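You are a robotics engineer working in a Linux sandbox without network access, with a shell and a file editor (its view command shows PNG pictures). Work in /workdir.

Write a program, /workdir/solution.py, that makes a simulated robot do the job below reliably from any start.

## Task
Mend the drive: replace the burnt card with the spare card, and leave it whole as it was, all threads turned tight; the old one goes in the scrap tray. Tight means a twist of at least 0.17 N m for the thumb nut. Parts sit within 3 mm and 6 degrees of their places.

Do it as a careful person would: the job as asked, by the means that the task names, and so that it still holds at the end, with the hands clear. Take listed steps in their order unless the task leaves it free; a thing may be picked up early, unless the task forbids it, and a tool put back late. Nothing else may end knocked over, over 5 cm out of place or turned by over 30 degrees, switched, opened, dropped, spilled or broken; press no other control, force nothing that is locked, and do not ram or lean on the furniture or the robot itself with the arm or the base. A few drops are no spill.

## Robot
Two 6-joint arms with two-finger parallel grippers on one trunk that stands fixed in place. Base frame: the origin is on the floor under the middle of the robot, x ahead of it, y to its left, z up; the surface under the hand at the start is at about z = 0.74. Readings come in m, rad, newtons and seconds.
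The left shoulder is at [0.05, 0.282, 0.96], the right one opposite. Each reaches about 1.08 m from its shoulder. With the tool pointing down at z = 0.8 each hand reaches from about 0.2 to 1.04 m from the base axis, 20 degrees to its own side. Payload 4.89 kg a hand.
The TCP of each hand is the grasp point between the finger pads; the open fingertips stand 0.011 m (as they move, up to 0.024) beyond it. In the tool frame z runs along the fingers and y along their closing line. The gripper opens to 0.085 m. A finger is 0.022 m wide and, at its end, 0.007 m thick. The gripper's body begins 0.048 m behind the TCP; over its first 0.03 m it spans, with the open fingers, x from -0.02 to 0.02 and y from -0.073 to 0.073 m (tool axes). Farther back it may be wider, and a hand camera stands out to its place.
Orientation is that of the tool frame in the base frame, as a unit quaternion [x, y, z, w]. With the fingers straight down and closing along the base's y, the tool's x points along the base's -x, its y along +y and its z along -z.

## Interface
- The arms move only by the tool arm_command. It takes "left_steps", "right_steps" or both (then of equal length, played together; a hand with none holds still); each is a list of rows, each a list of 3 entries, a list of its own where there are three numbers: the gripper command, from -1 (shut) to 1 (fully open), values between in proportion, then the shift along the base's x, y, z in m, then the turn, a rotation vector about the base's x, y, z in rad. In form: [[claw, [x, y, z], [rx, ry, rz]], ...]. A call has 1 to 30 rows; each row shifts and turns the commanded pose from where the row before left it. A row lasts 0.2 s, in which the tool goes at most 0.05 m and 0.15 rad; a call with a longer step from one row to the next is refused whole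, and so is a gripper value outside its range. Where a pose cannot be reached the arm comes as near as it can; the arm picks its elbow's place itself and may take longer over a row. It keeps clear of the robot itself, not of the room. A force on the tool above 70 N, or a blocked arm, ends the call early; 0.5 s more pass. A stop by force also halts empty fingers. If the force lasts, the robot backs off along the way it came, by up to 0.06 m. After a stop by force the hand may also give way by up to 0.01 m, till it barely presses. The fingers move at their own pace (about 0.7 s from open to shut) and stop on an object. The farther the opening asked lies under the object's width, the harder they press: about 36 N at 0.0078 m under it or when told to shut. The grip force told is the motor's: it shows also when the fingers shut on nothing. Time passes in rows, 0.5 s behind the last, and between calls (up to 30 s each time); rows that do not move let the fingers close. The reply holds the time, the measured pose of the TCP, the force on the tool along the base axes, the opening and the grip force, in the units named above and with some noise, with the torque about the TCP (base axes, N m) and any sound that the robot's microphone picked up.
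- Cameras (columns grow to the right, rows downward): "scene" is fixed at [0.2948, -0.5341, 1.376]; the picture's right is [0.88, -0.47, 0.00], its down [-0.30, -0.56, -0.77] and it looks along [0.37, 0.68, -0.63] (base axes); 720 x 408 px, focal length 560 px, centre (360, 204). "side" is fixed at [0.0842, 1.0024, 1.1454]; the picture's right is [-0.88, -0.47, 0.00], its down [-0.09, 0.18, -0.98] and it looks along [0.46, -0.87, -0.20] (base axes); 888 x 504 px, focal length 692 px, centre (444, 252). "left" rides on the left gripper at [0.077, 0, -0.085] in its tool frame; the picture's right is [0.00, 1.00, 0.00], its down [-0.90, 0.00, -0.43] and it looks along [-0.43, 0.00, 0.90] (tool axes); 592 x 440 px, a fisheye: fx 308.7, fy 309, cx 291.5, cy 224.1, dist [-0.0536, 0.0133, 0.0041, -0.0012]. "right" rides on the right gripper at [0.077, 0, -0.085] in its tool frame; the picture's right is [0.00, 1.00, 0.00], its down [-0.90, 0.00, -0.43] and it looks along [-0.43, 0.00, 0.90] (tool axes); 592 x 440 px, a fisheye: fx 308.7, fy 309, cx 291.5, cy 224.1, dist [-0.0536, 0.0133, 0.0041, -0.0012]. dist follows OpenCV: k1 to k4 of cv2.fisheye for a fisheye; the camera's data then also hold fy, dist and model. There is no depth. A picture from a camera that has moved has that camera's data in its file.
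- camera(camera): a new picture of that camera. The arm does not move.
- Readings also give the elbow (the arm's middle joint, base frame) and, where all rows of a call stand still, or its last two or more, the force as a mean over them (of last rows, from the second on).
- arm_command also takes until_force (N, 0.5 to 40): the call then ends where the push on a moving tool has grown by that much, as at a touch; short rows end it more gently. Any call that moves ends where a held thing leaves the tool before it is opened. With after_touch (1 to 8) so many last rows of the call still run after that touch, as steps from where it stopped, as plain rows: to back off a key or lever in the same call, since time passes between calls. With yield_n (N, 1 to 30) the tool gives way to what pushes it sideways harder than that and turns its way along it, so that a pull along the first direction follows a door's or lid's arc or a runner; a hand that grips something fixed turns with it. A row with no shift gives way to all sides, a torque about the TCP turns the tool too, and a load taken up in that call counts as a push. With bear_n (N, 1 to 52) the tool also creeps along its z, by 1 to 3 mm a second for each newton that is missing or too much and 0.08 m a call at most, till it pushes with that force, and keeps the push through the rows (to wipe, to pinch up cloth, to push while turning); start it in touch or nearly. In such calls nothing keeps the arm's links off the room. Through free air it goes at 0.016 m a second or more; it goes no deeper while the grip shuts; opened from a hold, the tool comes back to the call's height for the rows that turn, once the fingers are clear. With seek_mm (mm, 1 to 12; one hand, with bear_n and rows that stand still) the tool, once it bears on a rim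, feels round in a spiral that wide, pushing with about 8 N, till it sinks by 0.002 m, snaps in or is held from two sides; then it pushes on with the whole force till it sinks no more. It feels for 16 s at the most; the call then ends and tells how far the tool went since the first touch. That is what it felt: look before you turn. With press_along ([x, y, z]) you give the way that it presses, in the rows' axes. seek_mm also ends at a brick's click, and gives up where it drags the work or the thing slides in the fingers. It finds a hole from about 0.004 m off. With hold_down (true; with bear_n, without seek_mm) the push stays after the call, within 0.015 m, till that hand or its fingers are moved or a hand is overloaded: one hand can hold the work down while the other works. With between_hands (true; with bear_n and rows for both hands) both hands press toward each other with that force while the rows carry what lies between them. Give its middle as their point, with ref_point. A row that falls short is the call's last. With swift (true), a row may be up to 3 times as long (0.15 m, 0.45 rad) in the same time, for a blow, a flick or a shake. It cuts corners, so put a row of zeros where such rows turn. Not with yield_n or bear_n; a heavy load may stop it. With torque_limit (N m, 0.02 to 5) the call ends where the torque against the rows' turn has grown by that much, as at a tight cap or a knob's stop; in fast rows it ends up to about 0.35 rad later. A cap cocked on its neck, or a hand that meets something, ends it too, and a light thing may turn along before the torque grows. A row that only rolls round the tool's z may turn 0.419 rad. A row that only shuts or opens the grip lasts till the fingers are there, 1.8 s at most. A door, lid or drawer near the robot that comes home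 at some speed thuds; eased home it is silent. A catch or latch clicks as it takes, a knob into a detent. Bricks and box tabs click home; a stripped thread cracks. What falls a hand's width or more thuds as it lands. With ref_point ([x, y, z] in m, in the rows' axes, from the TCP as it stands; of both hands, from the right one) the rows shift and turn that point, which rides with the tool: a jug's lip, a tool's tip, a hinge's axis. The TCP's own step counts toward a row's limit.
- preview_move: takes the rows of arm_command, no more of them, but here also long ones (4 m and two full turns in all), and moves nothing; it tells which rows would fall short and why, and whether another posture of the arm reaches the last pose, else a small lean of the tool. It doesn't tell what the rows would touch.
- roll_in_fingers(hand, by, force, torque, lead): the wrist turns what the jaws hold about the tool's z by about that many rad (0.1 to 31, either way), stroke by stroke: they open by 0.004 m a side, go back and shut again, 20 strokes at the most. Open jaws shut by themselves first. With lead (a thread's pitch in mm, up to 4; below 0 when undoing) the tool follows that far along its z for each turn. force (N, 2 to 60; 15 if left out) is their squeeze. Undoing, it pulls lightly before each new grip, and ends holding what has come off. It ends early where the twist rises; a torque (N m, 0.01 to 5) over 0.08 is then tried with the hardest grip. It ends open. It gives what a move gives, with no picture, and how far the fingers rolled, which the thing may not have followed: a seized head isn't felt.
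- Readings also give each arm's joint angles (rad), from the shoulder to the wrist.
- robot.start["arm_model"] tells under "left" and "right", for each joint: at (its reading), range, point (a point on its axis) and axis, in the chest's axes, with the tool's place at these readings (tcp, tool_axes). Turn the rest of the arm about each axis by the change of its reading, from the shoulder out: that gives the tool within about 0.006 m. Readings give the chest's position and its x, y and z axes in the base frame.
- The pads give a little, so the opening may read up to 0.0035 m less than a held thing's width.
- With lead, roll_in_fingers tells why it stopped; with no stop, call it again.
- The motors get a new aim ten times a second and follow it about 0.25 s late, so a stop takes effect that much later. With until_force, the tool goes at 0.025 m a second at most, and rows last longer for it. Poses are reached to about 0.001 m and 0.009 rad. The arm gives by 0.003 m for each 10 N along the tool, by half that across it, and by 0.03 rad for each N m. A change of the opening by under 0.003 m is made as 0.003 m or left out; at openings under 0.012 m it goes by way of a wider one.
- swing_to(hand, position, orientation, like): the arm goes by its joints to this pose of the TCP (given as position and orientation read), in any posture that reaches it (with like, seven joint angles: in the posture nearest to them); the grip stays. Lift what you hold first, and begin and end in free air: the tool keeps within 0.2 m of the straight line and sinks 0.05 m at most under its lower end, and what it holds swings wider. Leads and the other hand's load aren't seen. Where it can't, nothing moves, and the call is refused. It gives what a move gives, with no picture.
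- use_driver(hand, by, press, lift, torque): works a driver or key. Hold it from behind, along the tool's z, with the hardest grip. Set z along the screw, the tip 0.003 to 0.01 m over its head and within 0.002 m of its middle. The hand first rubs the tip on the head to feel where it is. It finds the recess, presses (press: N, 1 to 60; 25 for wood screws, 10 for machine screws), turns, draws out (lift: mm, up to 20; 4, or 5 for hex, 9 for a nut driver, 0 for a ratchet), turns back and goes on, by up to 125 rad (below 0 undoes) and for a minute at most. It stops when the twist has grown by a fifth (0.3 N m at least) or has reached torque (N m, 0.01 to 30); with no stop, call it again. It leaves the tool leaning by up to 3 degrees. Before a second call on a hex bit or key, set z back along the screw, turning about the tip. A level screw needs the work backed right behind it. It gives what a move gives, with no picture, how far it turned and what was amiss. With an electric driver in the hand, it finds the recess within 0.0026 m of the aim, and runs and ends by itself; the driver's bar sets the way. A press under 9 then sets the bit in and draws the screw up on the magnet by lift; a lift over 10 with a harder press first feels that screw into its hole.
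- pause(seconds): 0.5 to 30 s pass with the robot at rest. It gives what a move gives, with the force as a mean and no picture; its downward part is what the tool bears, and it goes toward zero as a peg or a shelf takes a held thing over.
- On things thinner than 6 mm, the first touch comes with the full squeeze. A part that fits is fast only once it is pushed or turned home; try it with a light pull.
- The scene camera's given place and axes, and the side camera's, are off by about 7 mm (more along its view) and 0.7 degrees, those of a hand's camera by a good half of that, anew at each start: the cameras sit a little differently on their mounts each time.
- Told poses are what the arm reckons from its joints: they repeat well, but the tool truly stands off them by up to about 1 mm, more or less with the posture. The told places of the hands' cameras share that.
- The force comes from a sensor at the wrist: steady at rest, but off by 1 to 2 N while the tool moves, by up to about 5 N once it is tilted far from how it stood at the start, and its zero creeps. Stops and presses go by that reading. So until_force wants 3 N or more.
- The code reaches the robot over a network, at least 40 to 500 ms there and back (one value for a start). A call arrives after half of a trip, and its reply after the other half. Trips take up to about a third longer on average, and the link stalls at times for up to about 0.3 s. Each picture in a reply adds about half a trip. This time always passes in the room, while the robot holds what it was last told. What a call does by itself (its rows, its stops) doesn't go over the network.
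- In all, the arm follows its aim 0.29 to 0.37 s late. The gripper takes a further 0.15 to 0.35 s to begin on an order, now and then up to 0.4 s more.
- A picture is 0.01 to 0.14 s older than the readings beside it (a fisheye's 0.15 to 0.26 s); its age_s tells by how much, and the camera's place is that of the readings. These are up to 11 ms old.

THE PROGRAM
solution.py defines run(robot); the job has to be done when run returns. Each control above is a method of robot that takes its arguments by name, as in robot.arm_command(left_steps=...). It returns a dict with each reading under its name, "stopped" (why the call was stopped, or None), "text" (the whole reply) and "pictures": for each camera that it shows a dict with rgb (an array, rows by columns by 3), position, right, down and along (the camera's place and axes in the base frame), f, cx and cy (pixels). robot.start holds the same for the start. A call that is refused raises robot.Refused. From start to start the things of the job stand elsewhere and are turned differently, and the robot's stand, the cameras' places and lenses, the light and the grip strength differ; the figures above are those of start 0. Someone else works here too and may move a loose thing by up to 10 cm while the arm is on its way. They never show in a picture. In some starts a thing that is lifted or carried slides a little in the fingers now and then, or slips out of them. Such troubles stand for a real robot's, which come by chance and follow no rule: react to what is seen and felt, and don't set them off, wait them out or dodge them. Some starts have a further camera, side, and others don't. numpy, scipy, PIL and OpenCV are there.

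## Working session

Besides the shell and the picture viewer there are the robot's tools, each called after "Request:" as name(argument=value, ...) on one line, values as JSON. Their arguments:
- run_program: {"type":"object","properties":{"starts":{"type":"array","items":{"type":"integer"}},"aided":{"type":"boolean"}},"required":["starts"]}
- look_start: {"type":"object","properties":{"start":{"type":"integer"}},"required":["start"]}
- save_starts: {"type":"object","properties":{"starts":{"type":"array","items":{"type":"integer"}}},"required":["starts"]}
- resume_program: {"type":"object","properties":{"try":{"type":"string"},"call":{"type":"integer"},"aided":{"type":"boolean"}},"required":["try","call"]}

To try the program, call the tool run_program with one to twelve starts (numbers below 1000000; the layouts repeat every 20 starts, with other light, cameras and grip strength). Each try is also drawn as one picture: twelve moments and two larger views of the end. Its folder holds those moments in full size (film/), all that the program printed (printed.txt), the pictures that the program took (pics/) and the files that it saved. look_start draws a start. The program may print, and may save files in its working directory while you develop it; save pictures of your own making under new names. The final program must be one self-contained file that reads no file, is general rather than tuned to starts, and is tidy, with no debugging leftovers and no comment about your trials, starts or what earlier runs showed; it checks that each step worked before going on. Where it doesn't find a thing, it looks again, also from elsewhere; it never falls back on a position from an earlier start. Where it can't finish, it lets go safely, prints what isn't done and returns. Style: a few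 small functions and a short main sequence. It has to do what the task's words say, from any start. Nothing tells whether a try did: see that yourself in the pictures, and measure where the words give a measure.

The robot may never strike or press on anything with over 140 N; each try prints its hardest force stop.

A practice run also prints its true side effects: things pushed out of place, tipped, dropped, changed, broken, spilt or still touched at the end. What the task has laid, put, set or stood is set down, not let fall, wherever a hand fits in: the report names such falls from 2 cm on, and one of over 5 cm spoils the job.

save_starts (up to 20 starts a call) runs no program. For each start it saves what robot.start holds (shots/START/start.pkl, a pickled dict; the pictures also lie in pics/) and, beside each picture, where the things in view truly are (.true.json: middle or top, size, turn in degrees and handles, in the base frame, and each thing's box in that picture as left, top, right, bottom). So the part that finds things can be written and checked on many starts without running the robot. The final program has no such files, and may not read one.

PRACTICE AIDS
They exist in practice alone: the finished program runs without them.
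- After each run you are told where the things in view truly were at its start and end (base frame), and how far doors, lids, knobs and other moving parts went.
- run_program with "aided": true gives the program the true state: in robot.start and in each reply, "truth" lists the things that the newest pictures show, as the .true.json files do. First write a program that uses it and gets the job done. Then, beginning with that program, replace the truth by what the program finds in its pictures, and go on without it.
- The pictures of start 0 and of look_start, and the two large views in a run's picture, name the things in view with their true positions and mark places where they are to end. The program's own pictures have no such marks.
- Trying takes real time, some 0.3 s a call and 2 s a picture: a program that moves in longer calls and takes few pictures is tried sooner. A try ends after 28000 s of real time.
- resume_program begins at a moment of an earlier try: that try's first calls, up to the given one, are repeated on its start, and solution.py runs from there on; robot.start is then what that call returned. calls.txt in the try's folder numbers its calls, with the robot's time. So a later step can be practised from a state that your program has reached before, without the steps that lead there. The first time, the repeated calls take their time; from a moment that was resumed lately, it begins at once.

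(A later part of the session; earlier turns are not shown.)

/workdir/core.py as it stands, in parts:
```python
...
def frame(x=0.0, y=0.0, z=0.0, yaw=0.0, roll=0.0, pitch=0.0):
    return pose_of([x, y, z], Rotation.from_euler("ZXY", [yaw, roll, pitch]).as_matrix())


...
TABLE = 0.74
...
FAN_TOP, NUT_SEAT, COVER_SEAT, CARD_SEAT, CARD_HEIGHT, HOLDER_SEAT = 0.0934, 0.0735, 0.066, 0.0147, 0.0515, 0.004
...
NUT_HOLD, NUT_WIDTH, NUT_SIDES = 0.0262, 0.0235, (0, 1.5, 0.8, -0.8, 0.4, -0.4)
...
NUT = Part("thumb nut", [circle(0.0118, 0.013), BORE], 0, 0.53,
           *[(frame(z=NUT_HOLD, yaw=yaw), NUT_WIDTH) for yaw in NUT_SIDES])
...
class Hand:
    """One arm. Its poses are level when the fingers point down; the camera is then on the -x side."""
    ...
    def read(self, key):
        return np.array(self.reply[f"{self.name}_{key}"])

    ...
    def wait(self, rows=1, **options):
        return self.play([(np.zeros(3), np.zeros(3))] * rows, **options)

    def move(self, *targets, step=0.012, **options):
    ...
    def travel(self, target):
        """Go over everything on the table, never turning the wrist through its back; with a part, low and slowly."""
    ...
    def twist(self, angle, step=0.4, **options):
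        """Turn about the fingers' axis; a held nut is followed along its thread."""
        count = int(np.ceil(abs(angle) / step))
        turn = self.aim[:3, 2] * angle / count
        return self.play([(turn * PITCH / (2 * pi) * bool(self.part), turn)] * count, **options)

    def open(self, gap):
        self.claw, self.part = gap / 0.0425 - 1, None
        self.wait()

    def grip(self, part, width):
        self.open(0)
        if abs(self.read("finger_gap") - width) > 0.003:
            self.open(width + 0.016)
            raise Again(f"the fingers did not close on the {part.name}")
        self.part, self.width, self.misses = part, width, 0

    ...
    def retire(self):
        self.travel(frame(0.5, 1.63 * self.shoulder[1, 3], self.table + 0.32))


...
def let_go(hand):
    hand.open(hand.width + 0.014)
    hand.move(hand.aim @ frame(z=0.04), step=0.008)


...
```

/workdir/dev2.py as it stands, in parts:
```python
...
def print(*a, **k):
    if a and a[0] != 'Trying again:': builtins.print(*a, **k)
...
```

```bash
cd /workdir && grep -h tighten runs/02[0-4]*/log.txt | head -12
cat > e_tight.py <<'EOF'

def run(robot):
    robot.start['pictures'] = robot.camera(camera='right')['pictures']
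    hand = Hand(robot, 'right')
    hand.travel(frame(0.62, 0, 1.03))
    nuts = sorted([t for t in robot.camera(camera='right')['truth'] if t['name'] == 'thumb nut' and 'centre' in t], key=lambda t: t['centre'][1])
    for nut in nuts:
        x, y, _ = nut['centre']
        def yaw():
            T = [t for t in robot.camera(camera='right')['truth'] if t['name'] == 'thumb nut' and 'centre' in t]
            return min(T, key=lambda t: abs(t['centre'][1] - y))['yaw']
        z = TABLE + NUT_SEAT + NUT_HOLD
        hand.open(0.04); hand.travel(frame(x, y, z + 0.03, -1.5)); hand.move(frame(x, y, z, -1.5), step=0.004)
        hand.grip(NUT, NUT_WIDTH); hand.wait(3)
        rows = []
        for k in range(14):
            stopped = hand.twist(0.25, 0.05, torque_limit=0.2)
            hand.wait(10)
            rows.append('%s%d' % ('stop@' if stopped else 'free@', yaw()))
            if sum(r.startswith('free') for r in rows) > 2: break
        print('nut y=%.2f yaw %s undoing against 0.2 N m:' % (y, nut['yaw']), ' '.join(rows))
        let_go(hand)
EOF
(cat core.py e_tight.py) > solution.py; python -c "import solution"
```

```text
765 tighten True 0.35 -0.15 32.9
916 tighten True 0.68 -0.17 32.8
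845 tighten True 0.68 -0.1 40.6
1000 tighten True 0.28 -0.11 40.4
1035 tighten True 0.21 -0.11 43.4
1208 tighten True 0.42 -0.14 43.9
885 tighten True 0.33 -0.13 45.4
1040 tighten True 0.39 -0.13 45.9
898 tighten True 0.45 -0.11 44.7
1129 tighten True 0.75 -0.18 44.2
814 tighten True 0.24 -0.13 39.0
966 tighten True 0.29 -0.11 38.8
```

Request:
resume_program(try="032_start112", call=634, aided=true)

```text
start 112: the program ran to its end; ended at 1528 s after 95 calls; force stops 0; side effects: none; picture: runs/035_start112/film.png
truly, at the start (base frame, m): fan cover middle [0.609, 0.05, 0.82], turned -90.0 degrees; red card middle [0.604, 0.119, 0.78], turned -90.0 degrees; red card middle [0.604, 0.073, 0.78], turned -90.0 degrees; red card middle [0.604, 0.027, 0.78], turned -90.0 degrees; spare card middle [0.562, -0.17, 0.77], turned -85.0 degrees; thumb nut middle [0.609, 0.16, 0.82], turned -90.0 degrees; thumb nut middle [0.609, -0.06, 0.82], turned -90.0 degrees; burnt card middle [0.604, -0.019, 0.78], turned -90.0 degrees; scrap tray top [0.594, 0.28, 0.744], turned -90.0 degrees; scrap tray middle [0.594, 0.28, 0.754], turned -90.0 degrees; leaflet middle [0.879, 0.115, 0.873], turned -82.0 degrees; card holder middle [0.567, -0.169, 0.751], turned -85.0 degrees
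truly, at the end (base frame, m): fan cover middle [0.61, 0.05, 0.82], turned -90.0 degrees; red card middle [0.604, 0.119, 0.78], turned -90.0 degrees; red card middle [0.604, 0.073, 0.78], turned -90.0 degrees; red card middle [0.604, 0.027, 0.78], turned -90.0 degrees; spare card middle [0.605, -0.019, 0.78], turned -90.0 degrees; thumb nut middle [0.609, 0.16, 0.82], turned -169.0 degrees; thumb nut middle [0.609, -0.06, 0.82], turned -81.0 degrees; burnt card middle [0.596, 0.28, 0.75], turned -90.0 degrees; scrap tray top [0.594, 0.28, 0.744], turned -90.0 degrees; scrap tray middle [0.594, 0.28, 0.754], turned -90.0 degrees; leaflet middle [0.879, 0.115, 0.873], turned -82.0 degrees; card holder middle [0.567, -0.169, 0.751], turned -85.0 degrees
nut y=-0.06 yaw -134.0 undoing against 0.2 N m: stop@-132 stop@-130 stop@-128 stop@-128 stop@-127 stop@-126 stop@-125 stop@-124 free@-110 free@-96 free@-81
nut y=0.16 yaw -174.0 undoing against 0.2 N m: stop@-174 stop@-175 stop@-175 stop@-175 stop@-175 stop@-175 stop@-175 stop@-174 stop@-174 stop@-173 stop@-172 stop@-171 stop@-170 stop@-169
```

Request:
resume_program(try="032_start112", call=2, aided=true)

```text
start 112: the program crashed; ended at 50 s after 25 calls; force stops 0; side effects: none; picture: runs/036_start112/film.png
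truly, at the start (base frame, m): fan cover middle [0.609, 0.05, 0.82], turned -90.0 degrees; red card middle [0.604, 0.119, 0.78], turned -90.0 degrees; red card middle [0.604, 0.073, 0.78], turned -90.0 degrees; red card middle [0.604, 0.027, 0.78], turned -90.0 degrees; spare card middle [0.562, -0.17, 0.77], turned -85.0 degrees; thumb nut middle [0.609, 0.16, 0.82], turned -90.0 degrees; thumb nut middle [0.609, -0.06, 0.82], turned -90.0 degrees; burnt card middle [0.604, -0.019, 0.78], turned -90.0 degrees; scrap tray top [0.594, 0.28, 0.744], turned -90.0 degrees; scrap tray middle [0.594, 0.28, 0.754], turned -90.0 degrees; leaflet middle [0.879, 0.115, 0.873], turned -82.0 degrees; card holder middle [0.567, -0.169, 0.751], turned -85.0 degrees
truly, at the end (base frame, m): fan cover middle [0.609, 0.05, 0.82], turned -90.0 degrees; red card middle [0.604, 0.119, 0.78], turned -90.0 degrees; red card middle [0.604, 0.073, 0.78], turned -90.0 degrees; red card middle [0.604, 0.027, 0.78], turned -90.0 degrees; spare card middle [0.562, -0.17, 0.77], turned -85.0 degrees; thumb nut middle [0.609, 0.16, 0.82], turned -90.0 degrees; thumb nut middle [0.609, -0.06, 0.82], turned -47.0 degrees; burnt card middle [0.604, -0.019, 0.78], turned -90.0 degrees; scrap tray top [0.594, 0.28, 0.744], turned -90.0 degrees; scrap tray middle [0.594, 0.28, 0.754], turned -90.0 degrees; leaflet middle [0.879, 0.115, 0.873], turned -82.0 degrees; card holder middle [0.567, -0.169, 0.751], turned -85.0 degrees
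nut y=-0.06 yaw -90.0 undoing against 0.2 N m: free@-76 free@-62 free@-47
Traceback (most recent call last):
  File "solution.py", line 776, in run
    hand.open(0.04); hand.travel(frame(x, y, z + 0.03, -1.5)); hand.move(frame(x, y, z, -1.5), step=0.004)
                                                               ~~~~~~~~~^^^^^^^^^^^^^^^^^^^^^^^^^^^^^^^^^^
  File "solution.py", line 320, in move
    raise Failed(f"the {self.name} arm does not get to its place")
<run_path>.Failed: the right arm does not get to its place
```

```bash
cd /workdir && cat > e_tight.py <<'EOF'

def run(robot):
    robot.start['pictures'] = {**robot.camera(camera='right')['pictures'], **robot.camera(camera='left')['pictures']}
    hand = Hand(robot, 'right'); Hand(robot, 'left').retire()
    hand.travel(frame(0.62, 0, 1.03))
    nuts = sorted([t for t in robot.camera(camera='right')['truth'] if t['name'] == 'thumb nut' and 'centre' in t], key=lambda t: t['centre'][1])
    for nut in nuts:
        x, y, _ = nut['centre']
        def yaw():
            T = [t for t in robot.camera(camera='right')['truth'] if t['name'] == 'thumb nut' and 'centre' in t]
            return min(T, key=lambda t: abs(t['centre'][1] - y))['yaw']
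        z = TABLE + NUT_SEAT + NUT_HOLD
        hand.open(0.04); hand.travel(frame(x, y, z + 0.03, 1.5)); hand.move(frame(x, y, z, 1.5), step=0.004)
        hand.grip(NUT, NUT_WIDTH); hand.wait(3)
        rows = []
        for limit in (0.17, 0.2, 0.23, 0.26, 0.3, 0.33, 0.36):
            stopped = hand.twist(-0.8, 0.03, torque_limit=limit)
            hand.wait(12)
            rows.append('%.2f:%s%d' % (limit, 'stop@' if stopped else 'free@', yaw()))
        print('nut y=%.2f yaw %s tightening:' % (y, nut['yaw']), ' '.join(rows), 'grip', hand.read('grasp_force'))
        let_go(hand)
EOF
(cat core.py e_tight.py) > solution.py; python -c "import solution"
```

```text
(no output)
```

Request:
resume_program(try="032_start112", call=634, aided=true)

```text
start 112: the program ran to its end; ended at 1484 s after 64 calls; force stops 0; side effects: none; picture: runs/037_start112/film.png
truly, at the start (base frame, m): fan cover middle [0.609, 0.05, 0.82], turned -90.0 degrees; red card middle [0.604, 0.119, 0.78], turned -90.0 degrees; red card middle [0.604, 0.073, 0.78], turned -90.0 degrees; red card middle [0.604, 0.027, 0.78], turned -90.0 degrees; spare card middle [0.562, -0.17, 0.77], turned -85.0 degrees; thumb nut middle [0.609, 0.16, 0.82], turned -90.0 degrees; thumb nut middle [0.609, -0.06, 0.82], turned -90.0 degrees; burnt card middle [0.604, -0.019, 0.78], turned -90.0 degrees; scrap tray top [0.594, 0.28, 0.744], turned -90.0 degrees; scrap tray middle [0.594, 0.28, 0.754], turned -90.0 degrees; leaflet middle [0.879, 0.115, 0.873], turned -82.0 degrees; card holder middle [0.567, -0.169, 0.751], turned -85.0 degrees
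truly, at the end (base frame, m): fan cover middle [0.61, 0.05, 0.82], turned -90.0 degrees; red card middle [0.604, 0.119, 0.78], turned -90.0 degrees; red card middle [0.604, 0.073, 0.78], turned -90.0 degrees; red card middle [0.604, 0.027, 0.78], turned -90.0 degrees; spare card middle [0.605, -0.019, 0.78], turned -90.0 degrees; thumb nut middle [0.609, 0.16, 0.82], turned -175.0 degrees; thumb nut middle [0.609, -0.06, 0.82], turned -138.0 degrees; burnt card middle [0.596, 0.28, 0.75], turned -90.0 degrees; scrap tray top [0.594, 0.28, 0.744], turned -90.0 degrees; scrap tray middle [0.594, 0.28, 0.754], turned -90.0 degrees; leaflet middle [0.879, 0.115, 0.873], turned -82.0 degrees; card holder middle [0.567, -0.169, 0.751], turned -85.0 degrees
nut y=-0.06 yaw -134.0 tightening: 0.17:stop@-136 0.20:stop@-137 0.23:stop@-137 0.26:stop@-137 0.30:stop@-137 0.33:stop@-138 0.36:stop@-138 grip 36.3
nut y=0.16 yaw -174.0 tightening: 0.17:stop@-174 0.20:stop@-173 0.23:stop@-173 0.26:stop@-173 0.30:stop@-174 0.33:stop@-174 0.36:stop@-175 grip 37.0
```

Request:
resume_program(try="032_start112", call=2, aided=true)

```text
start 112: the program ran to its end; ended at 146 s after 65 calls; force stops 0; side effects: none; picture: runs/038_start112/film.png
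truly, at the start (base frame, m): fan cover middle [0.609, 0.05, 0.82], turned -90.0 degrees; red card middle [0.604, 0.119, 0.78], turned -90.0 degrees; red card middle [0.604, 0.073, 0.78], turned -90.0 degrees; red card middle [0.604, 0.027, 0.78], turned -90.0 degrees; spare card middle [0.562, -0.17, 0.77], turned -85.0 degrees; thumb nut middle [0.609, 0.16, 0.82], turned -90.0 degrees; thumb nut middle [0.609, -0.06, 0.82], turned -90.0 degrees; burnt card middle [0.604, -0.019, 0.78], turned -90.0 degrees; scrap tray top [0.594, 0.28, 0.744], turned -90.0 degrees; scrap tray middle [0.594, 0.28, 0.754], turned -90.0 degrees; leaflet middle [0.879, 0.115, 0.873], turned -82.0 degrees; card holder middle [0.567, -0.169, 0.751], turned -85.0 degrees
truly, at the end (base frame, m): fan cover middle [0.609, 0.05, 0.82], turned -90.0 degrees; red card middle [0.604, 0.119, 0.78], turned -90.0 degrees; red card middle [0.604, 0.073, 0.78], turned -90.0 degrees; red card middle [0.604, 0.027, 0.78], turned -90.0 degrees; spare card middle [0.562, -0.17, 0.77], turned -85.0 degrees; thumb nut middle [0.609, 0.16, 0.82], turned -124.0 degrees; thumb nut middle [0.609, -0.06, 0.82], turned -124.0 degrees; burnt card middle [0.604, -0.019, 0.78], turned -90.0 degrees; scrap tray top [0.594, 0.28, 0.744], turned -90.0 degrees; scrap tray middle [0.594, 0.28, 0.754], turned -90.0 degrees; leaflet middle [0.879, 0.115, 0.873], turned -82.0 degrees; card holder middle [0.567, -0.169, 0.751], turned -85.0 degrees
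nut y=-0.06 yaw -90.0 tightening: 0.17:stop@-102 0.20:stop@-105 0.23:stop@-107 0.26:stop@-108 0.30:stop@-112 0.33:stop@-115 0.36:free@-124 grip 37.0
nut y=0.16 yaw -90.0 tightening: 0.17:stop@-100 0.20:stop@-105 0.23:stop@-106 0.26:stop@-110 0.30:stop@-114 0.33:stop@-120 0.36:free@-124 grip 36.3
```

Request:
resume_program(try="032_start115", call=547, aided=true)

```text
start 115: the program ran to its end; ended at 1137 s after 64 calls; force stops 0; side effects: none; picture: runs/039_start115/film.png
truly, at the start (base frame, m): fan cover middle [0.609, -0.1, 0.82], turned -90.0 degrees; red card middle [0.604, -0.031, 0.78], turned -90.0 degrees; red card middle [0.604, -0.077, 0.78], turned -90.0 degrees; red card middle [0.604, -0.123, 0.78], turned -90.0 degrees; spare card middle [0.645, -0.333, 0.77], turned -127.0 degrees; thumb nut middle [0.609, 0.01, 0.82], turned -90.0 degrees; thumb nut middle [0.609, -0.21, 0.82], turned -90.0 degrees; burnt card middle [0.604, -0.169, 0.78], turned -90.0 degrees; scrap tray top [0.594, 0.13, 0.744], turned -90.0 degrees; card holder middle [0.649, -0.336, 0.751], turned -127.0 degrees; scrap tray middle [0.594, 0.13, 0.754], turned -90.0 degrees; leaflet middle [0.842, 0.007, 0.873], turned -87.0 degrees
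truly, at the end (base frame, m): fan cover middle [0.609, -0.099, 0.82], turned -90.0 degrees; red card middle [0.604, -0.031, 0.78], turned -90.0 degrees; red card middle [0.604, -0.077, 0.78], turned -90.0 degrees; red card middle [0.604, -0.123, 0.78], turned -90.0 degrees; spare card middle [0.604, -0.169, 0.78], turned -90.0 degrees; thumb nut middle [0.609, 0.01, 0.82], turned 179.0 degrees; thumb nut middle [0.609, -0.21, 0.82], turned -141.0 degrees; burnt card middle [0.593, 0.126, 0.75], turned -180.0 degrees; scrap tray top [0.594, 0.13, 0.744], turned -90.0 degrees; scrap tray middle [0.594, 0.13, 0.754], turned -90.0 degrees; leaflet middle [0.842, 0.007, 0.873], turned -87.0 degrees; card holder middle [0.649, -0.336, 0.751], turned -127.0 degrees
nut y=-0.21 yaw -139.0 tightening: 0.17:stop@-139 0.20:stop@-138 0.23:stop@-139 0.26:stop@-139 0.30:stop@-139 0.33:stop@-140 0.36:stop@-141 grip 44.7
nut y=0.01 yaw -177.0 tightening: 0.17:stop@-177 0.20:stop@-177 0.23:stop@-177 0.26:stop@-177 0.30:stop@-177 0.33:stop@-178 0.36:stop@179 grip 44.8
```

Request:
resume_program(try="032_start118", call=551, aided=true)

```text
start 118: the program ran to its end; ended at 1137 s after 64 calls; force stops 0; side effects: none; picture: runs/040_start118/film.png
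truly, at the start (base frame, m): fan cover middle [0.659, 0.0, 0.82], turned -90.0 degrees; red card middle [0.654, 0.069, 0.78], turned -90.0 degrees; red card middle [0.654, 0.023, 0.78], turned -90.0 degrees; red card middle [0.654, -0.023, 0.78], turned -90.0 degrees; spare card middle [0.557, -0.19, 0.77], turned -86.0 degrees; thumb nut middle [0.659, 0.11, 0.82], turned -90.0 degrees; thumb nut middle [0.659, -0.11, 0.82], turned -90.0 degrees; burnt card middle [0.654, -0.069, 0.78], turned -90.0 degrees; scrap tray top [0.644, 0.23, 0.744], turned -90.0 degrees; card holder middle [0.563, -0.189, 0.751], turned -86.0 degrees; scrap tray middle [0.644, 0.23, 0.754], turned -90.0 degrees
truly, at the end (base frame, m): fan cover middle [0.659, 0.001, 0.82], turned -90.0 degrees; red card middle [0.654, 0.069, 0.78], turned -90.0 degrees; red card middle [0.654, 0.023, 0.78], turned -90.0 degrees; red card middle [0.654, -0.023, 0.78], turned -90.0 degrees; spare card middle [0.654, -0.069, 0.78], turned -90.0 degrees; thumb nut middle [0.659, 0.11, 0.82], turned -179.0 degrees; thumb nut middle [0.659, -0.11, 0.82], turned 158.0 degrees; burnt card middle [0.645, 0.231, 0.75], turned -177.0 degrees; scrap tray top [0.644, 0.23, 0.744], turned -90.0 degrees; scrap tray middle [0.644, 0.23, 0.754], turned -90.0 degrees; leaflet middle [0.912, 0.009, 0.873], turned -73.0 degrees; card holder middle [0.563, -0.189, 0.751], turned -86.0 degrees
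nut y=-0.11 yaw 157.0 tightening: 0.17:stop@158 0.20:stop@158 0.23:stop@159 0.26:stop@159 0.30:stop@159 0.33:stop@158 0.36:stop@158 grip 41.2
nut y=0.11 yaw -176.0 tightening: 0.17:stop@-176 0.20:stop@-175 0.23:stop@-175 0.26:stop@-175 0.30:stop@-176 0.33:stop@-177 0.36:stop@-179 grip 42.0
```

Request:
resume_program(try="032_start122", call=643, aided=true)

```text
start 122: the program ran to its end; ended at 1559 s after 64 calls; force stops 0; side effects: none; picture: runs/041_start122/film.png
truly, at the start (base frame, m): fan cover middle [0.709, 0.0, 0.82], turned -90.0 degrees; red card middle [0.704, 0.069, 0.78], turned -90.0 degrees; red card middle [0.704, 0.023, 0.78], turned -90.0 degrees; red card middle [0.704, -0.023, 0.78], turned -90.0 degrees; spare card middle [0.605, -0.144, 0.77], turned -91.0 degrees; thumb nut middle [0.709, 0.11, 0.82], turned -90.0 degrees; thumb nut middle [0.709, -0.11, 0.82], turned -90.0 degrees; burnt card middle [0.704, -0.069, 0.78], turned -90.0 degrees; scrap tray top [0.694, 0.23, 0.744], turned -90.0 degrees; scrap tray middle [0.694, 0.23, 0.754], turned -90.0 degrees; card holder middle [0.61, -0.144, 0.751], turned -91.0 degrees; leaflet middle [0.888, -0.046, 0.873], turned -89.0 degrees
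truly, at the end (base frame, m): fan cover middle [0.71, 0.001, 0.82], turned -90.0 degrees; red card middle [0.704, 0.069, 0.78], turned -90.0 degrees; red card middle [0.704, 0.023, 0.78], turned -90.0 degrees; red card middle [0.704, -0.023, 0.78], turned -90.0 degrees; spare card middle [0.704, -0.069, 0.78], turned -90.0 degrees; thumb nut middle [0.709, 0.11, 0.82], turned -177.0 degrees; thumb nut middle [0.709, -0.11, 0.82], turned 103.0 degrees; burnt card middle [0.698, 0.237, 0.75], turned -164.0 degrees; scrap tray top [0.694, 0.23, 0.744], turned -90.0 degrees; scrap tray middle [0.694, 0.23, 0.754], turned -90.0 degrees; leaflet middle [0.888, -0.046, 0.873], turned -89.0 degrees; card holder middle [0.609, -0.144, 0.751], turned -92.0 degrees
nut y=-0.11 yaw 108.0 tightening: 0.17:stop@108 0.20:stop@106 0.23:stop@105 0.26:stop@105 0.30:stop@105 0.33:stop@105 0.36:stop@103 grip 34.2
nut y=0.11 yaw -175.0 tightening: 0.17:stop@-175 0.20:stop@-174 0.23:stop@-174 0.26:stop@-174 0.30:stop@-175 0.33:stop@-176 0.36:stop@-177 grip 33.3
```

```bash
cd /workdir && cp core.py solution.py && cmp solution.py runs/032_start112/solution.py && echo same
python - <<'EOF'
import ast, re
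src = open('solution.py').read(); tree = ast.parse(src)
names = [n.id for n in ast.walk(tree) if isinstance(n, ast.Name) and isinstance(n.ctx, ast.Load)] + [n.attr for n in ast.walk(tree) if isinstance(n, ast.Attribute) and isinstance(n.ctx, ast.Load)]
defs = [n.name for n in ast.walk(tree) if isinstance(n, (ast.FunctionDef, ast.ClassDef))] + [n.id for n in ast.walk(tree) if isinstance(n, ast.Name) and isinstance(n.ctx, ast.Store)] + [n.attr for n in ast.walk(tree) if isinstance(n, ast.Attribute) and isinstance(n.ctx, ast.Store)] + [a.asname or a.name for n in ast.walk(tree) if isinstance(n, (ast.Import, ast.ImportFrom)) for a in n.names]
print('unused:', sorted(set(defs) - set(names)))
for f in ast.walk(tree):
    if isinstance(f, ast.FunctionDef):
        used = {n.id for n in ast.walk(f) if isinstance(n, ast.Name)}
        u = [a.arg for a in f.args.args if a.arg not in used]
        if u: print('unused arg', f.name, u)
print('long lines:', [(i + 1, len(l)) for i, l in enumerate(src.split('\n')) if len(l) > 120])
print('longest functions:', sorted([(f.end_lineno - f.lineno + 1, f.name) for f in ast.walk(tree) if isinstance(f, ast.FunctionDef)])[-5:])
print(re.findall(r'truth|pickle|[^.\w]open\(|print\(', src))
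EOF
```

```text
same
unused: ['_', '__init__']
long lines: [(180, 122), (192, 123), (200, 126), (253, 121), (302, 125), (381, 126), (417, 126), (531, 122)]
longest functions: [(17, 'play'), (19, 'fit'), (19, 'mend'), (21, 'calibrate'), (21, 'trace')]
[' open(', 'print(']
```

Request:
run_program(starts=[124,125,126,127,128,129,130,131,144,145,146,149])

```text
start 124: the program ran to its end; ended at 1048 s after 525 calls; force stops 0; side effects: none; picture: runs/042_start124/film.png
truly, at the start (base frame, m): fan cover middle [0.659, 0.0, 0.82], turned -90.0 degrees; red card middle [0.654, 0.069, 0.78], turned -90.0 degrees; red card middle [0.654, 0.023, 0.78], turned -90.0 degrees; red card middle [0.654, -0.023, 0.78], turned -90.0 degrees; spare card middle [0.615, -0.207, 0.77], turned -91.0 degrees; thumb nut middle [0.659, 0.11, 0.82], turned -90.0 degrees; thumb nut middle [0.659, -0.11, 0.82], turned -90.0 degrees; burnt card middle [0.654, -0.069, 0.78], turned -90.0 degrees; scrap tray top [0.644, 0.23, 0.744], turned -90.0 degrees; scrap tray middle [0.644, 0.23, 0.754], turned -90.0 degrees; card holder middle [0.621, -0.207, 0.751], turned -91.0 degrees; leaflet middle [0.905, 0.029, 0.873], turned -101.0 degrees
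truly, at the end (base frame, m): fan cover middle [0.659, -0.001, 0.82], turned -90.0 degrees; red card middle [0.654, 0.069, 0.78], turned -90.0 degrees; red card middle [0.654, 0.023, 0.78], turned -90.0 degrees; red card middle [0.654, -0.023, 0.78], turned -90.0 degrees; spare card middle [0.653, -0.069, 0.78], turned -90.0 degrees; thumb nut middle [0.659, 0.11, 0.82], turned -178.0 degrees; thumb nut middle [0.659, -0.11, 0.82], turned -178.0 degrees; burnt card middle [0.643, 0.236, 0.75], turned -173.0 degrees; scrap tray top [0.644, 0.23, 0.744], turned -90.0 degrees; scrap tray middle [0.644, 0.23, 0.754], turned -90.0 degrees; card holder middle [0.62, -0.207, 0.751], turned -91.0 degrees

start 125: the program ran to its end; ended at 1043 s after 525 calls; force stops 0; side effects: none; picture: runs/042_start125/film.png
truly, at the start (base frame, m): fan cover middle [0.609, -0.05, 0.82], turned -90.0 degrees; red card middle [0.604, 0.019, 0.78], turned -90.0 degrees; red card middle [0.604, -0.027, 0.78], turned -90.0 degrees; red card middle [0.604, -0.073, 0.78], turned -90.0 degrees; spare card middle [0.654, -0.268, 0.77], turned -94.0 degrees; thumb nut middle [0.609, 0.06, 0.82], turned -90.0 degrees; thumb nut middle [0.609, -0.16, 0.82], turned -90.0 degrees; burnt card middle [0.604, -0.119, 0.78], turned -90.0 degrees; scrap tray top [0.594, 0.18, 0.744], turned -90.0 degrees; scrap tray middle [0.594, 0.18, 0.754], turned -90.0 degrees; card holder middle [0.659, -0.268, 0.751], turned -94.0 degrees; leaflet middle [0.84, -0.111, 0.873], turned -83.0 degrees
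truly, at the end (base frame, m): fan cover middle [0.609, -0.05, 0.82], turned -90.0 degrees; red card middle [0.604, 0.019, 0.78], turned -90.0 degrees; red card middle [0.604, -0.027, 0.78], turned -90.0 degrees; red card middle [0.604, -0.073, 0.78], turned -90.0 degrees; spare card middle [0.603, -0.119, 0.78], turned -90.0 degrees; thumb nut middle [0.609, 0.06, 0.82], turned -174.0 degrees; thumb nut middle [0.609, -0.16, 0.82], turned -171.0 degrees; burnt card middle [0.592, 0.183, 0.75], turned 173.0 degrees; scrap tray top [0.594, 0.18, 0.744], turned -90.0 degrees; card holder middle [0.659, -0.268, 0.751], turned -94.0 degrees; scrap tray middle [0.594, 0.18, 0.754], turned -90.0 degrees

start 126: the program ran to its end; ended at 1030 s after 551 calls; force stops 0; side effects: none; picture: runs/042_start126/film.png
truly, at the start (base frame, m): fan cover middle [0.609, 0.0, 0.82], turned -90.0 degrees; red card middle [0.604, 0.069, 0.78], turned -90.0 degrees; red card middle [0.604, 0.023, 0.78], turned -90.0 degrees; red card middle [0.604, -0.023, 0.78], turned -90.0 degrees; spare card middle [0.72, -0.182, 0.77], turned -66.0 degrees; thumb nut middle [0.609, 0.11, 0.82], turned -90.0 degrees; thumb nut middle [0.609, -0.11, 0.82], turned -90.0 degrees; burnt card middle [0.604, -0.069, 0.78], turned -90.0 degrees; scrap tray top [0.594, 0.23, 0.744], turned -90.0 degrees; scrap tray middle [0.594, 0.23, 0.754], turned -90.0 degrees; card holder middle [0.725, -0.18, 0.751], turned -66.0 degrees
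truly, at the end (base frame, m): fan cover middle [0.609, 0.0, 0.82], turned -90.0 degrees; red card middle [0.604, 0.069, 0.78], turned -90.0 degrees; red card middle [0.604, 0.023, 0.78], turned -90.0 degrees; red card middle [0.604, -0.023, 0.78], turned -90.0 degrees; spare card middle [0.604, -0.069, 0.78], turned -90.0 degrees; thumb nut middle [0.609, 0.11, 0.82], turned -175.0 degrees; thumb nut middle [0.609, -0.11, 0.82], turned 98.0 degrees; burnt card middle [0.594, 0.228, 0.75], turned 178.0 degrees; scrap tray top [0.594, 0.23, 0.744], turned -90.0 degrees; scrap tray middle [0.594, 0.23, 0.754], turned -90.0 degrees

start 127: the program ran to its end; ended at 1019 s after 531 calls; force stops 0; side effects: none; picture: runs/042_start127/film.png
truly, at the start (base frame, m): fan cover middle [0.609, 0.0, 0.82], turned -90.0 degrees; red card middle [0.604, 0.069, 0.78], turned -90.0 degrees; red card middle [0.604, 0.023, 0.78], turned -90.0 degrees; red card middle [0.604, -0.023, 0.78], turned -90.0 degrees; spare card middle [0.51, -0.179, 0.77], turned -59.0 degrees; thumb nut middle [0.609, 0.11, 0.82], turned -90.0 degrees; thumb nut middle [0.609, -0.11, 0.82], turned -90.0 degrees; burnt card middle [0.604, -0.069, 0.78], turned -90.0 degrees; scrap tray top [0.617, 0.203, 0.744], turned 159.0 degrees; scrap tray middle [0.617, 0.203, 0.754], turned 159.0 degrees; card holder middle [0.515, -0.176, 0.751], turned -59.0 degrees
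truly, at the end (base frame, m): fan cover middle [0.608, -0.001, 0.82], turned -90.0 degrees; red card middle [0.604, 0.069, 0.78], turned -90.0 degrees; red card middle [0.604, 0.023, 0.78], turned -90.0 degrees; red card middle [0.604, -0.023, 0.78], turned -90.0 degrees; spare card middle [0.604, -0.069, 0.78], turned -90.0 degrees; thumb nut middle [0.609, 0.11, 0.82], turned -176.0 degrees; thumb nut middle [0.609, -0.11, 0.82], turned -173.0 degrees; burnt card middle [0.611, 0.21, 0.75], turned 166.0 degrees; scrap tray top [0.617, 0.203, 0.744], turned 159.0 degrees; card holder middle [0.514, -0.176, 0.751], turned -59.0 degrees; scrap tray middle [0.617, 0.203, 0.754], turned 159.0 degrees

start 128: the program ran to its end; ended at 1063 s after 525 calls; force stops 0; side effects: none; picture: runs/042_start128/film.png
truly, at the start (base frame, m): fan cover middle [0.609, -0.05, 0.82], turned -90.0 degrees; red card middle [0.604, 0.019, 0.78], turned -90.0 degrees; red card middle [0.604, -0.027, 0.78], turned -90.0 degrees; red card middle [0.604, -0.073, 0.78], turned -90.0 degrees; spare card middle [0.624, -0.234, 0.77], turned -92.0 degrees; thumb nut middle [0.609, 0.06, 0.82], turned -90.0 degrees; thumb nut middle [0.609, -0.16, 0.82], turned -90.0 degrees; burnt card middle [0.604, -0.119, 0.78], turned -90.0 degrees; scrap tray top [0.614, 0.145, 0.744], turned -164.0 degrees; scrap tray middle [0.614, 0.145, 0.754], turned -164.0 degrees; card holder middle [0.63, -0.234, 0.751], turned -92.0 degrees
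truly, at the end (base frame, m): fan cover middle [0.609, -0.049, 0.82], turned -90.0 degrees; red card middle [0.604, 0.019, 0.78], turned -90.0 degrees; red card middle [0.604, -0.027, 0.78], turned -90.0 degrees; red card middle [0.604, -0.073, 0.78], turned -90.0 degrees; spare card middle [0.603, -0.119, 0.78], turned -90.0 degrees; thumb nut middle [0.609, 0.06, 0.82], turned -176.0 degrees; thumb nut middle [0.609, -0.16, 0.82], turned -172.0 degrees; burnt card middle [0.612, 0.152, 0.75], turned 179.0 degrees; scrap tray top [0.614, 0.145, 0.744], turned -164.0 degrees; card holder middle [0.629, -0.234, 0.751], turned -92.0 degrees

start 129: the program ran to its end; ended at 1218 s after 531 calls; force stops 0; side effects: none; picture: runs/042_start129/film.png
truly, at the start (base frame, m): fan cover middle [0.559, -0.05, 0.82], turned -90.0 degrees; red card middle [0.554, 0.019, 0.78], turned -90.0 degrees; red card middle [0.554, -0.027, 0.78], turned -90.0 degrees; red card middle [0.554, -0.073, 0.78], turned -90.0 degrees; spare card middle [0.423, -0.173, 0.77], turned -98.0 degrees; thumb nut middle [0.559, 0.06, 0.82], turned -90.0 degrees; thumb nut middle [0.559, -0.16, 0.82], turned -90.0 degrees; burnt card middle [0.554, -0.119, 0.78], turned -90.0 degrees; scrap tray top [0.544, 0.18, 0.744], turned -90.0 degrees; scrap tray middle [0.544, 0.18, 0.754], turned -90.0 degrees; card holder middle [0.428, -0.174, 0.751], turned -98.0 degrees; leaflet middle [0.784, -0.022, 0.873], turned -107.0 degrees
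truly, at the end (base frame, m): fan cover middle [0.558, -0.051, 0.82], turned -90.0 degrees; red card middle [0.554, 0.019, 0.78], turned -90.0 degrees; red card middle [0.554, -0.027, 0.78], turned -90.0 degrees; red card middle [0.554, -0.073, 0.78], turned -90.0 degrees; spare card middle [0.553, -0.119, 0.78], turned -90.0 degrees; thumb nut middle [0.559, 0.06, 0.82], turned -174.0 degrees; thumb nut middle [0.559, -0.16, 0.82], turned -176.0 degrees; burnt card middle [0.542, 0.184, 0.75], turned 179.0 degrees; scrap tray top [0.544, 0.18, 0.744], turned -90.0 degrees; scrap tray middle [0.544, 0.18, 0.754], turned -90.0 degrees; card holder middle [0.428, -0.174, 0.751], turned -98.0 degrees

start 130: the program ran to its end; ended at 1170 s after 565 calls; force stops 0; side effects: none; picture: runs/042_start130/film.png
truly, at the start (base frame, m): fan cover middle [0.609, -0.05, 0.82], turned -90.0 degrees; red card middle [0.604, 0.019, 0.78], turned -90.0 degrees; red card middle [0.604, -0.027, 0.78], turned -90.0 degrees; red card middle [0.604, -0.073, 0.78], turned -90.0 degrees; spare card middle [0.453, -0.271, 0.77], turned -111.0 degrees; thumb nut middle [0.609, 0.06, 0.82], turned -90.0 degrees; thumb nut middle [0.609, -0.16, 0.82], turned -90.0 degrees; burnt card middle [0.604, -0.119, 0.78], turned -90.0 degrees; scrap tray top [0.65, 0.138, 0.744], turned -15.0 degrees; scrap tray middle [0.65, 0.138, 0.754], turned -15.0 degrees; card holder middle [0.458, -0.273, 0.751], turned -111.0 degrees; leaflet middle [0.893, -0.142, 0.873], turned -82.0 degrees
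truly, at the end (base frame, m): fan cover middle [0.609, -0.05, 0.82], turned -90.0 degrees; red card middle [0.604, 0.019, 0.78], turned -90.0 degrees; red card middle [0.604, -0.027, 0.78], turned -90.0 degrees; red card middle [0.604, -0.073, 0.78], turned -90.0 degrees; spare card middle [0.604, -0.119, 0.78], turned -90.0 degrees; thumb nut middle [0.609, 0.06, 0.82], turned -170.0 degrees; thumb nut middle [0.609, -0.16, 0.82], turned -170.0 degrees; burnt card middle [0.648, 0.142, 0.75], turned 180.0 degrees; scrap tray top [0.65, 0.138, 0.744], turned -15.0 degrees; card holder middle [0.458, -0.273, 0.751], turned -111.0 degrees

start 131: the program ran to its end; ended at 1053 s after 530 calls; force stops 0; side effects: none; picture: runs/042_start131/film.png
truly, at the start (base frame, m): fan cover middle [0.609, 0.0, 0.82], turned -90.0 degrees; red card middle [0.604, 0.069, 0.78], turned -90.0 degrees; red card middle [0.604, 0.023, 0.78], turned -90.0 degrees; red card middle [0.604, -0.023, 0.78], turned -90.0 degrees; spare card middle [0.592, -0.222, 0.77], turned -85.0 degrees; thumb nut middle [0.609, 0.11, 0.82], turned -90.0 degrees; thumb nut middle [0.609, -0.11, 0.82], turned -90.0 degrees; burnt card middle [0.604, -0.069, 0.78], turned -90.0 degrees; scrap tray top [0.594, 0.23, 0.744], turned -90.0 degrees; card holder middle [0.598, -0.222, 0.751], turned -85.0 degrees; scrap tray middle [0.594, 0.23, 0.754], turned -90.0 degrees; leaflet middle [0.853, 0.125, 0.873], turned -92.0 degrees
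truly, at the end (base frame, m): fan cover middle [0.609, -0.001, 0.82], turned -90.0 degrees; red card middle [0.604, 0.069, 0.78], turned -90.0 degrees; red card middle [0.604, 0.023, 0.78], turned -90.0 degrees; red card middle [0.604, -0.023, 0.78], turned -90.0 degrees; spare card middle [0.604, -0.069, 0.78], turned -90.0 degrees; thumb nut middle [0.609, 0.11, 0.82], turned -162.0 degrees; thumb nut middle [0.609, -0.11, 0.82], turned -175.0 degrees; burnt card middle [0.59, 0.235, 0.75], turned 178.0 degrees; scrap tray top [0.594, 0.23, 0.744], turned -90.0 degrees; scrap tray middle [0.594, 0.23, 0.754], turned -90.0 degrees; card holder middle [0.597, -0.222, 0.751], turned -85.0 degrees

start 144: the program ran to its end; ended at 1343 s after 601 calls; force stops 0; side effects: none; picture: runs/042_start144/film.png
truly, at the start (base frame, m): fan cover middle [0.659, 0.0, 0.82], turned -90.0 degrees; red card middle [0.654, 0.069, 0.78], turned -90.0 degrees; red card middle [0.654, 0.023, 0.78], turned -90.0 degrees; red card middle [0.654, -0.023, 0.78], turned -90.0 degrees; spare card middle [0.615, -0.207, 0.77], turned -91.0 degrees; thumb nut middle [0.659, 0.11, 0.82], turned -90.0 degrees; thumb nut middle [0.659, -0.11, 0.82], turned -90.0 degrees; burnt card middle [0.654, -0.069, 0.78], turned -90.0 degrees; scrap tray top [0.644, 0.23, 0.744], turned -90.0 degrees; card holder middle [0.621, -0.207, 0.751], turned -91.0 degrees; scrap tray middle [0.644, 0.23, 0.754], turned -90.0 degrees
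truly, at the end (base frame, m): fan cover middle [0.659, 0.0, 0.82], turned -90.0 degrees; red card middle [0.654, 0.069, 0.78], turned -90.0 degrees; red card middle [0.654, 0.023, 0.78], turned -90.0 degrees; red card middle [0.654, -0.023, 0.78], turned -90.0 degrees; spare card middle [0.654, -0.069, 0.78], turned -90.0 degrees; thumb nut middle [0.659, 0.11, 0.82], turned 99.0 degrees; thumb nut middle [0.659, -0.11, 0.82], turned 178.0 degrees; burnt card middle [0.644, 0.23, 0.75], turned -90.0 degrees; scrap tray top [0.644, 0.23, 0.744], turned -90.0 degrees; scrap tray middle [0.644, 0.23, 0.754], turned -90.0 degrees; card holder middle [0.62, -0.207, 0.751], turned -92.0 degrees

start 145: the program ran to its end; ended at 1159 s after 527 calls; force stops 0; side effects: none; picture: runs/042_start145/film.png
truly, at the start (base frame, m): fan cover middle [0.609, -0.05, 0.82], turned -90.0 degrees; red card middle [0.604, 0.019, 0.78], turned -90.0 degrees; red card middle [0.604, -0.027, 0.78], turned -90.0 degrees; red card middle [0.604, -0.073, 0.78], turned -90.0 degrees; spare card middle [0.654, -0.267, 0.77], turned -94.0 degrees; thumb nut middle [0.609, 0.06, 0.82], turned -90.0 degrees; thumb nut middle [0.609, -0.16, 0.82], turned -90.0 degrees; burnt card middle [0.604, -0.119, 0.78], turned -90.0 degrees; scrap tray top [0.594, 0.18, 0.744], turned -90.0 degrees; card holder middle [0.66, -0.268, 0.751], turned -94.0 degrees; scrap tray middle [0.594, 0.18, 0.754], turned -90.0 degrees; leaflet middle [0.84, -0.111, 0.873], turned -83.0 degrees
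truly, at the end (base frame, m): fan cover middle [0.609, -0.05, 0.82], turned -90.0 degrees; red card middle [0.604, 0.019, 0.78], turned -90.0 degrees; red card middle [0.604, -0.027, 0.78], turned -90.0 degrees; red card middle [0.604, -0.073, 0.78], turned -90.0 degrees; spare card middle [0.603, -0.119, 0.78], turned -90.0 degrees; thumb nut middle [0.609, 0.06, 0.82], turned -176.0 degrees; thumb nut middle [0.609, -0.16, 0.82], turned -175.0 degrees; burnt card middle [0.589, 0.181, 0.75], turned 177.0 degrees; scrap tray top [0.594, 0.18, 0.744], turned -90.0 degrees; card holder middle [0.659, -0.268, 0.751], turned -94.0 degrees; scrap tray middle [0.594, 0.18, 0.754], turned -90.0 degrees

start 146: the program ran to its end; ended at 990 s after 524 calls; force stops 0; side effects: none; picture: runs/042_start146/film.png
truly, at the start (base frame, m): fan cover middle [0.609, 0.0, 0.82], turned -90.0 degrees; red card middle [0.604, 0.069, 0.78], turned -90.0 degrees; red card middle [0.604, 0.023, 0.78], turned -90.0 degrees; red card middle [0.604, -0.023, 0.78], turned -90.0 degrees; spare card middle [0.72, -0.182, 0.77], turned -66.0 degrees; thumb nut middle [0.609, 0.11, 0.82], turned -90.0 degrees; thumb nut middle [0.609, -0.11, 0.82], turned -90.0 degrees; burnt card middle [0.604, -0.069, 0.78], turned -90.0 degrees; scrap tray top [0.594, 0.23, 0.744], turned -90.0 degrees; scrap tray middle [0.594, 0.23, 0.754], turned -90.0 degrees; leaflet middle [0.922, -0.035, 0.873], turned -84.0 degrees; card holder middle [0.725, -0.18, 0.751], turned -66.0 degrees
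truly, at the end (base frame, m): fan cover middle [0.609, 0.0, 0.82], turned -90.0 degrees; red card middle [0.604, 0.069, 0.78], turned -90.0 degrees; red card middle [0.604, 0.023, 0.78], turned -90.0 degrees; red card middle [0.604, -0.023, 0.78], turned -90.0 degrees; spare card middle [0.603, -0.069, 0.78], turned -90.0 degrees; thumb nut middle [0.609, 0.11, 0.82], turned -169.0 degrees; thumb nut middle [0.609, -0.11, 0.82], turned -177.0 degrees; burnt card middle [0.594, 0.233, 0.75], turned -179.0 degrees; scrap tray top [0.594, 0.23, 0.744], turned -90.0 degrees; scrap tray middle [0.594, 0.23, 0.754], turned -90.0 degrees

start 149: the program ran to its end; ended at 1069 s after 548 calls; force stops 0; side effects: none; picture: runs/042_start149/film.png
truly, at the start (base frame, m): fan cover middle [0.559, -0.05, 0.82], turned -90.0 degrees; red card middle [0.554, 0.019, 0.78], turned -90.0 degrees; red card middle [0.554, -0.027, 0.78], turned -90.0 degrees; red card middle [0.554, -0.073, 0.78], turned -90.0 degrees; spare card middle [0.423, -0.173, 0.77], turned -98.0 degrees; thumb nut middle [0.559, 0.06, 0.82], turned -90.0 degrees; thumb nut middle [0.559, -0.16, 0.82], turned -90.0 degrees; burnt card middle [0.554, -0.119, 0.78], turned -90.0 degrees; scrap tray top [0.544, 0.18, 0.744], turned -90.0 degrees; scrap tray middle [0.544, 0.18, 0.754], turned -90.0 degrees; leaflet middle [0.784, -0.022, 0.873], turned -107.0 degrees; card holder middle [0.428, -0.174, 0.751], turned -98.0 degrees
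truly, at the end (base frame, m): fan cover middle [0.56, -0.049, 0.82], turned -90.0 degrees; red card middle [0.554, 0.019, 0.78], turned -90.0 degrees; red card middle [0.554, -0.027, 0.78], turned -90.0 degrees; red card middle [0.554, -0.073, 0.78], turned -90.0 degrees; spare card middle [0.554, -0.119, 0.78], turned -90.0 degrees; thumb nut middle [0.559, -0.16, 0.82], turned -174.0 degrees; thumb nut middle [0.559, 0.06, 0.82], turned -175.0 degrees; burnt card middle [0.546, 0.186, 0.75], turned -178.0 degrees; scrap tray top [0.544, 0.18, 0.744], turned -90.0 degrees; scrap tray middle [0.544, 0.18, 0.754], turned -90.0 degrees; card holder middle [0.428, -0.174, 0.751], turned -98.0 degrees
```

```bash
cd /workdir && for d in runs/042_start*; do echo -n "[$(cat $d/printed.txt | head -3)]"; done; echo; ls runs/042_start144/pics | head -8; ls runs/042_start144/pics | wc -l; f=$(ls runs/042_start144/pics/*.json | sed -n 10p); cat $f; echo; head -5 runs/042_start144/calls.txt; for d in runs/032_start* runs/042_start*; do echo -n "${d##*start}:$(grep -c camera $d/calls.txt) "; done
```

```text
[][][][][][][][][][][][]
000_left.json
000_left.png
000_right.json
000_right.png
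000_scene.json
000_scene.png
000_side.json
000_side.png
128
{"position": [0.5801, -0.114, 0.955], "right": [0.0008, 1.0, 0.0004], "down": [0.9038, -0.0009, 0.4278], "along": [0.4278, 0.0001, -0.9038], "f": 308.7, "cx": 291.5, "cy": 224.1, "fy": 309.0, "dist": [-0.0536, 0.0133, 0.0041, -0.0012], "model": "fisheye", "age_s": 0.184}
1 2.3 s arm_command
2 3.5 s arm_command
3 6.3 s arm_command
4 7.5 s arm_command
5 8.8 s arm_command
112:62 113:49 114:52 115:51 116:51 117:59 118:52 119:48 120:47 121:56 122:66 123:54 124:47 125:47 126:51 127:48 128:47 129:48 130:57 131:47 144:60 145:47 146:47 149:52 
```

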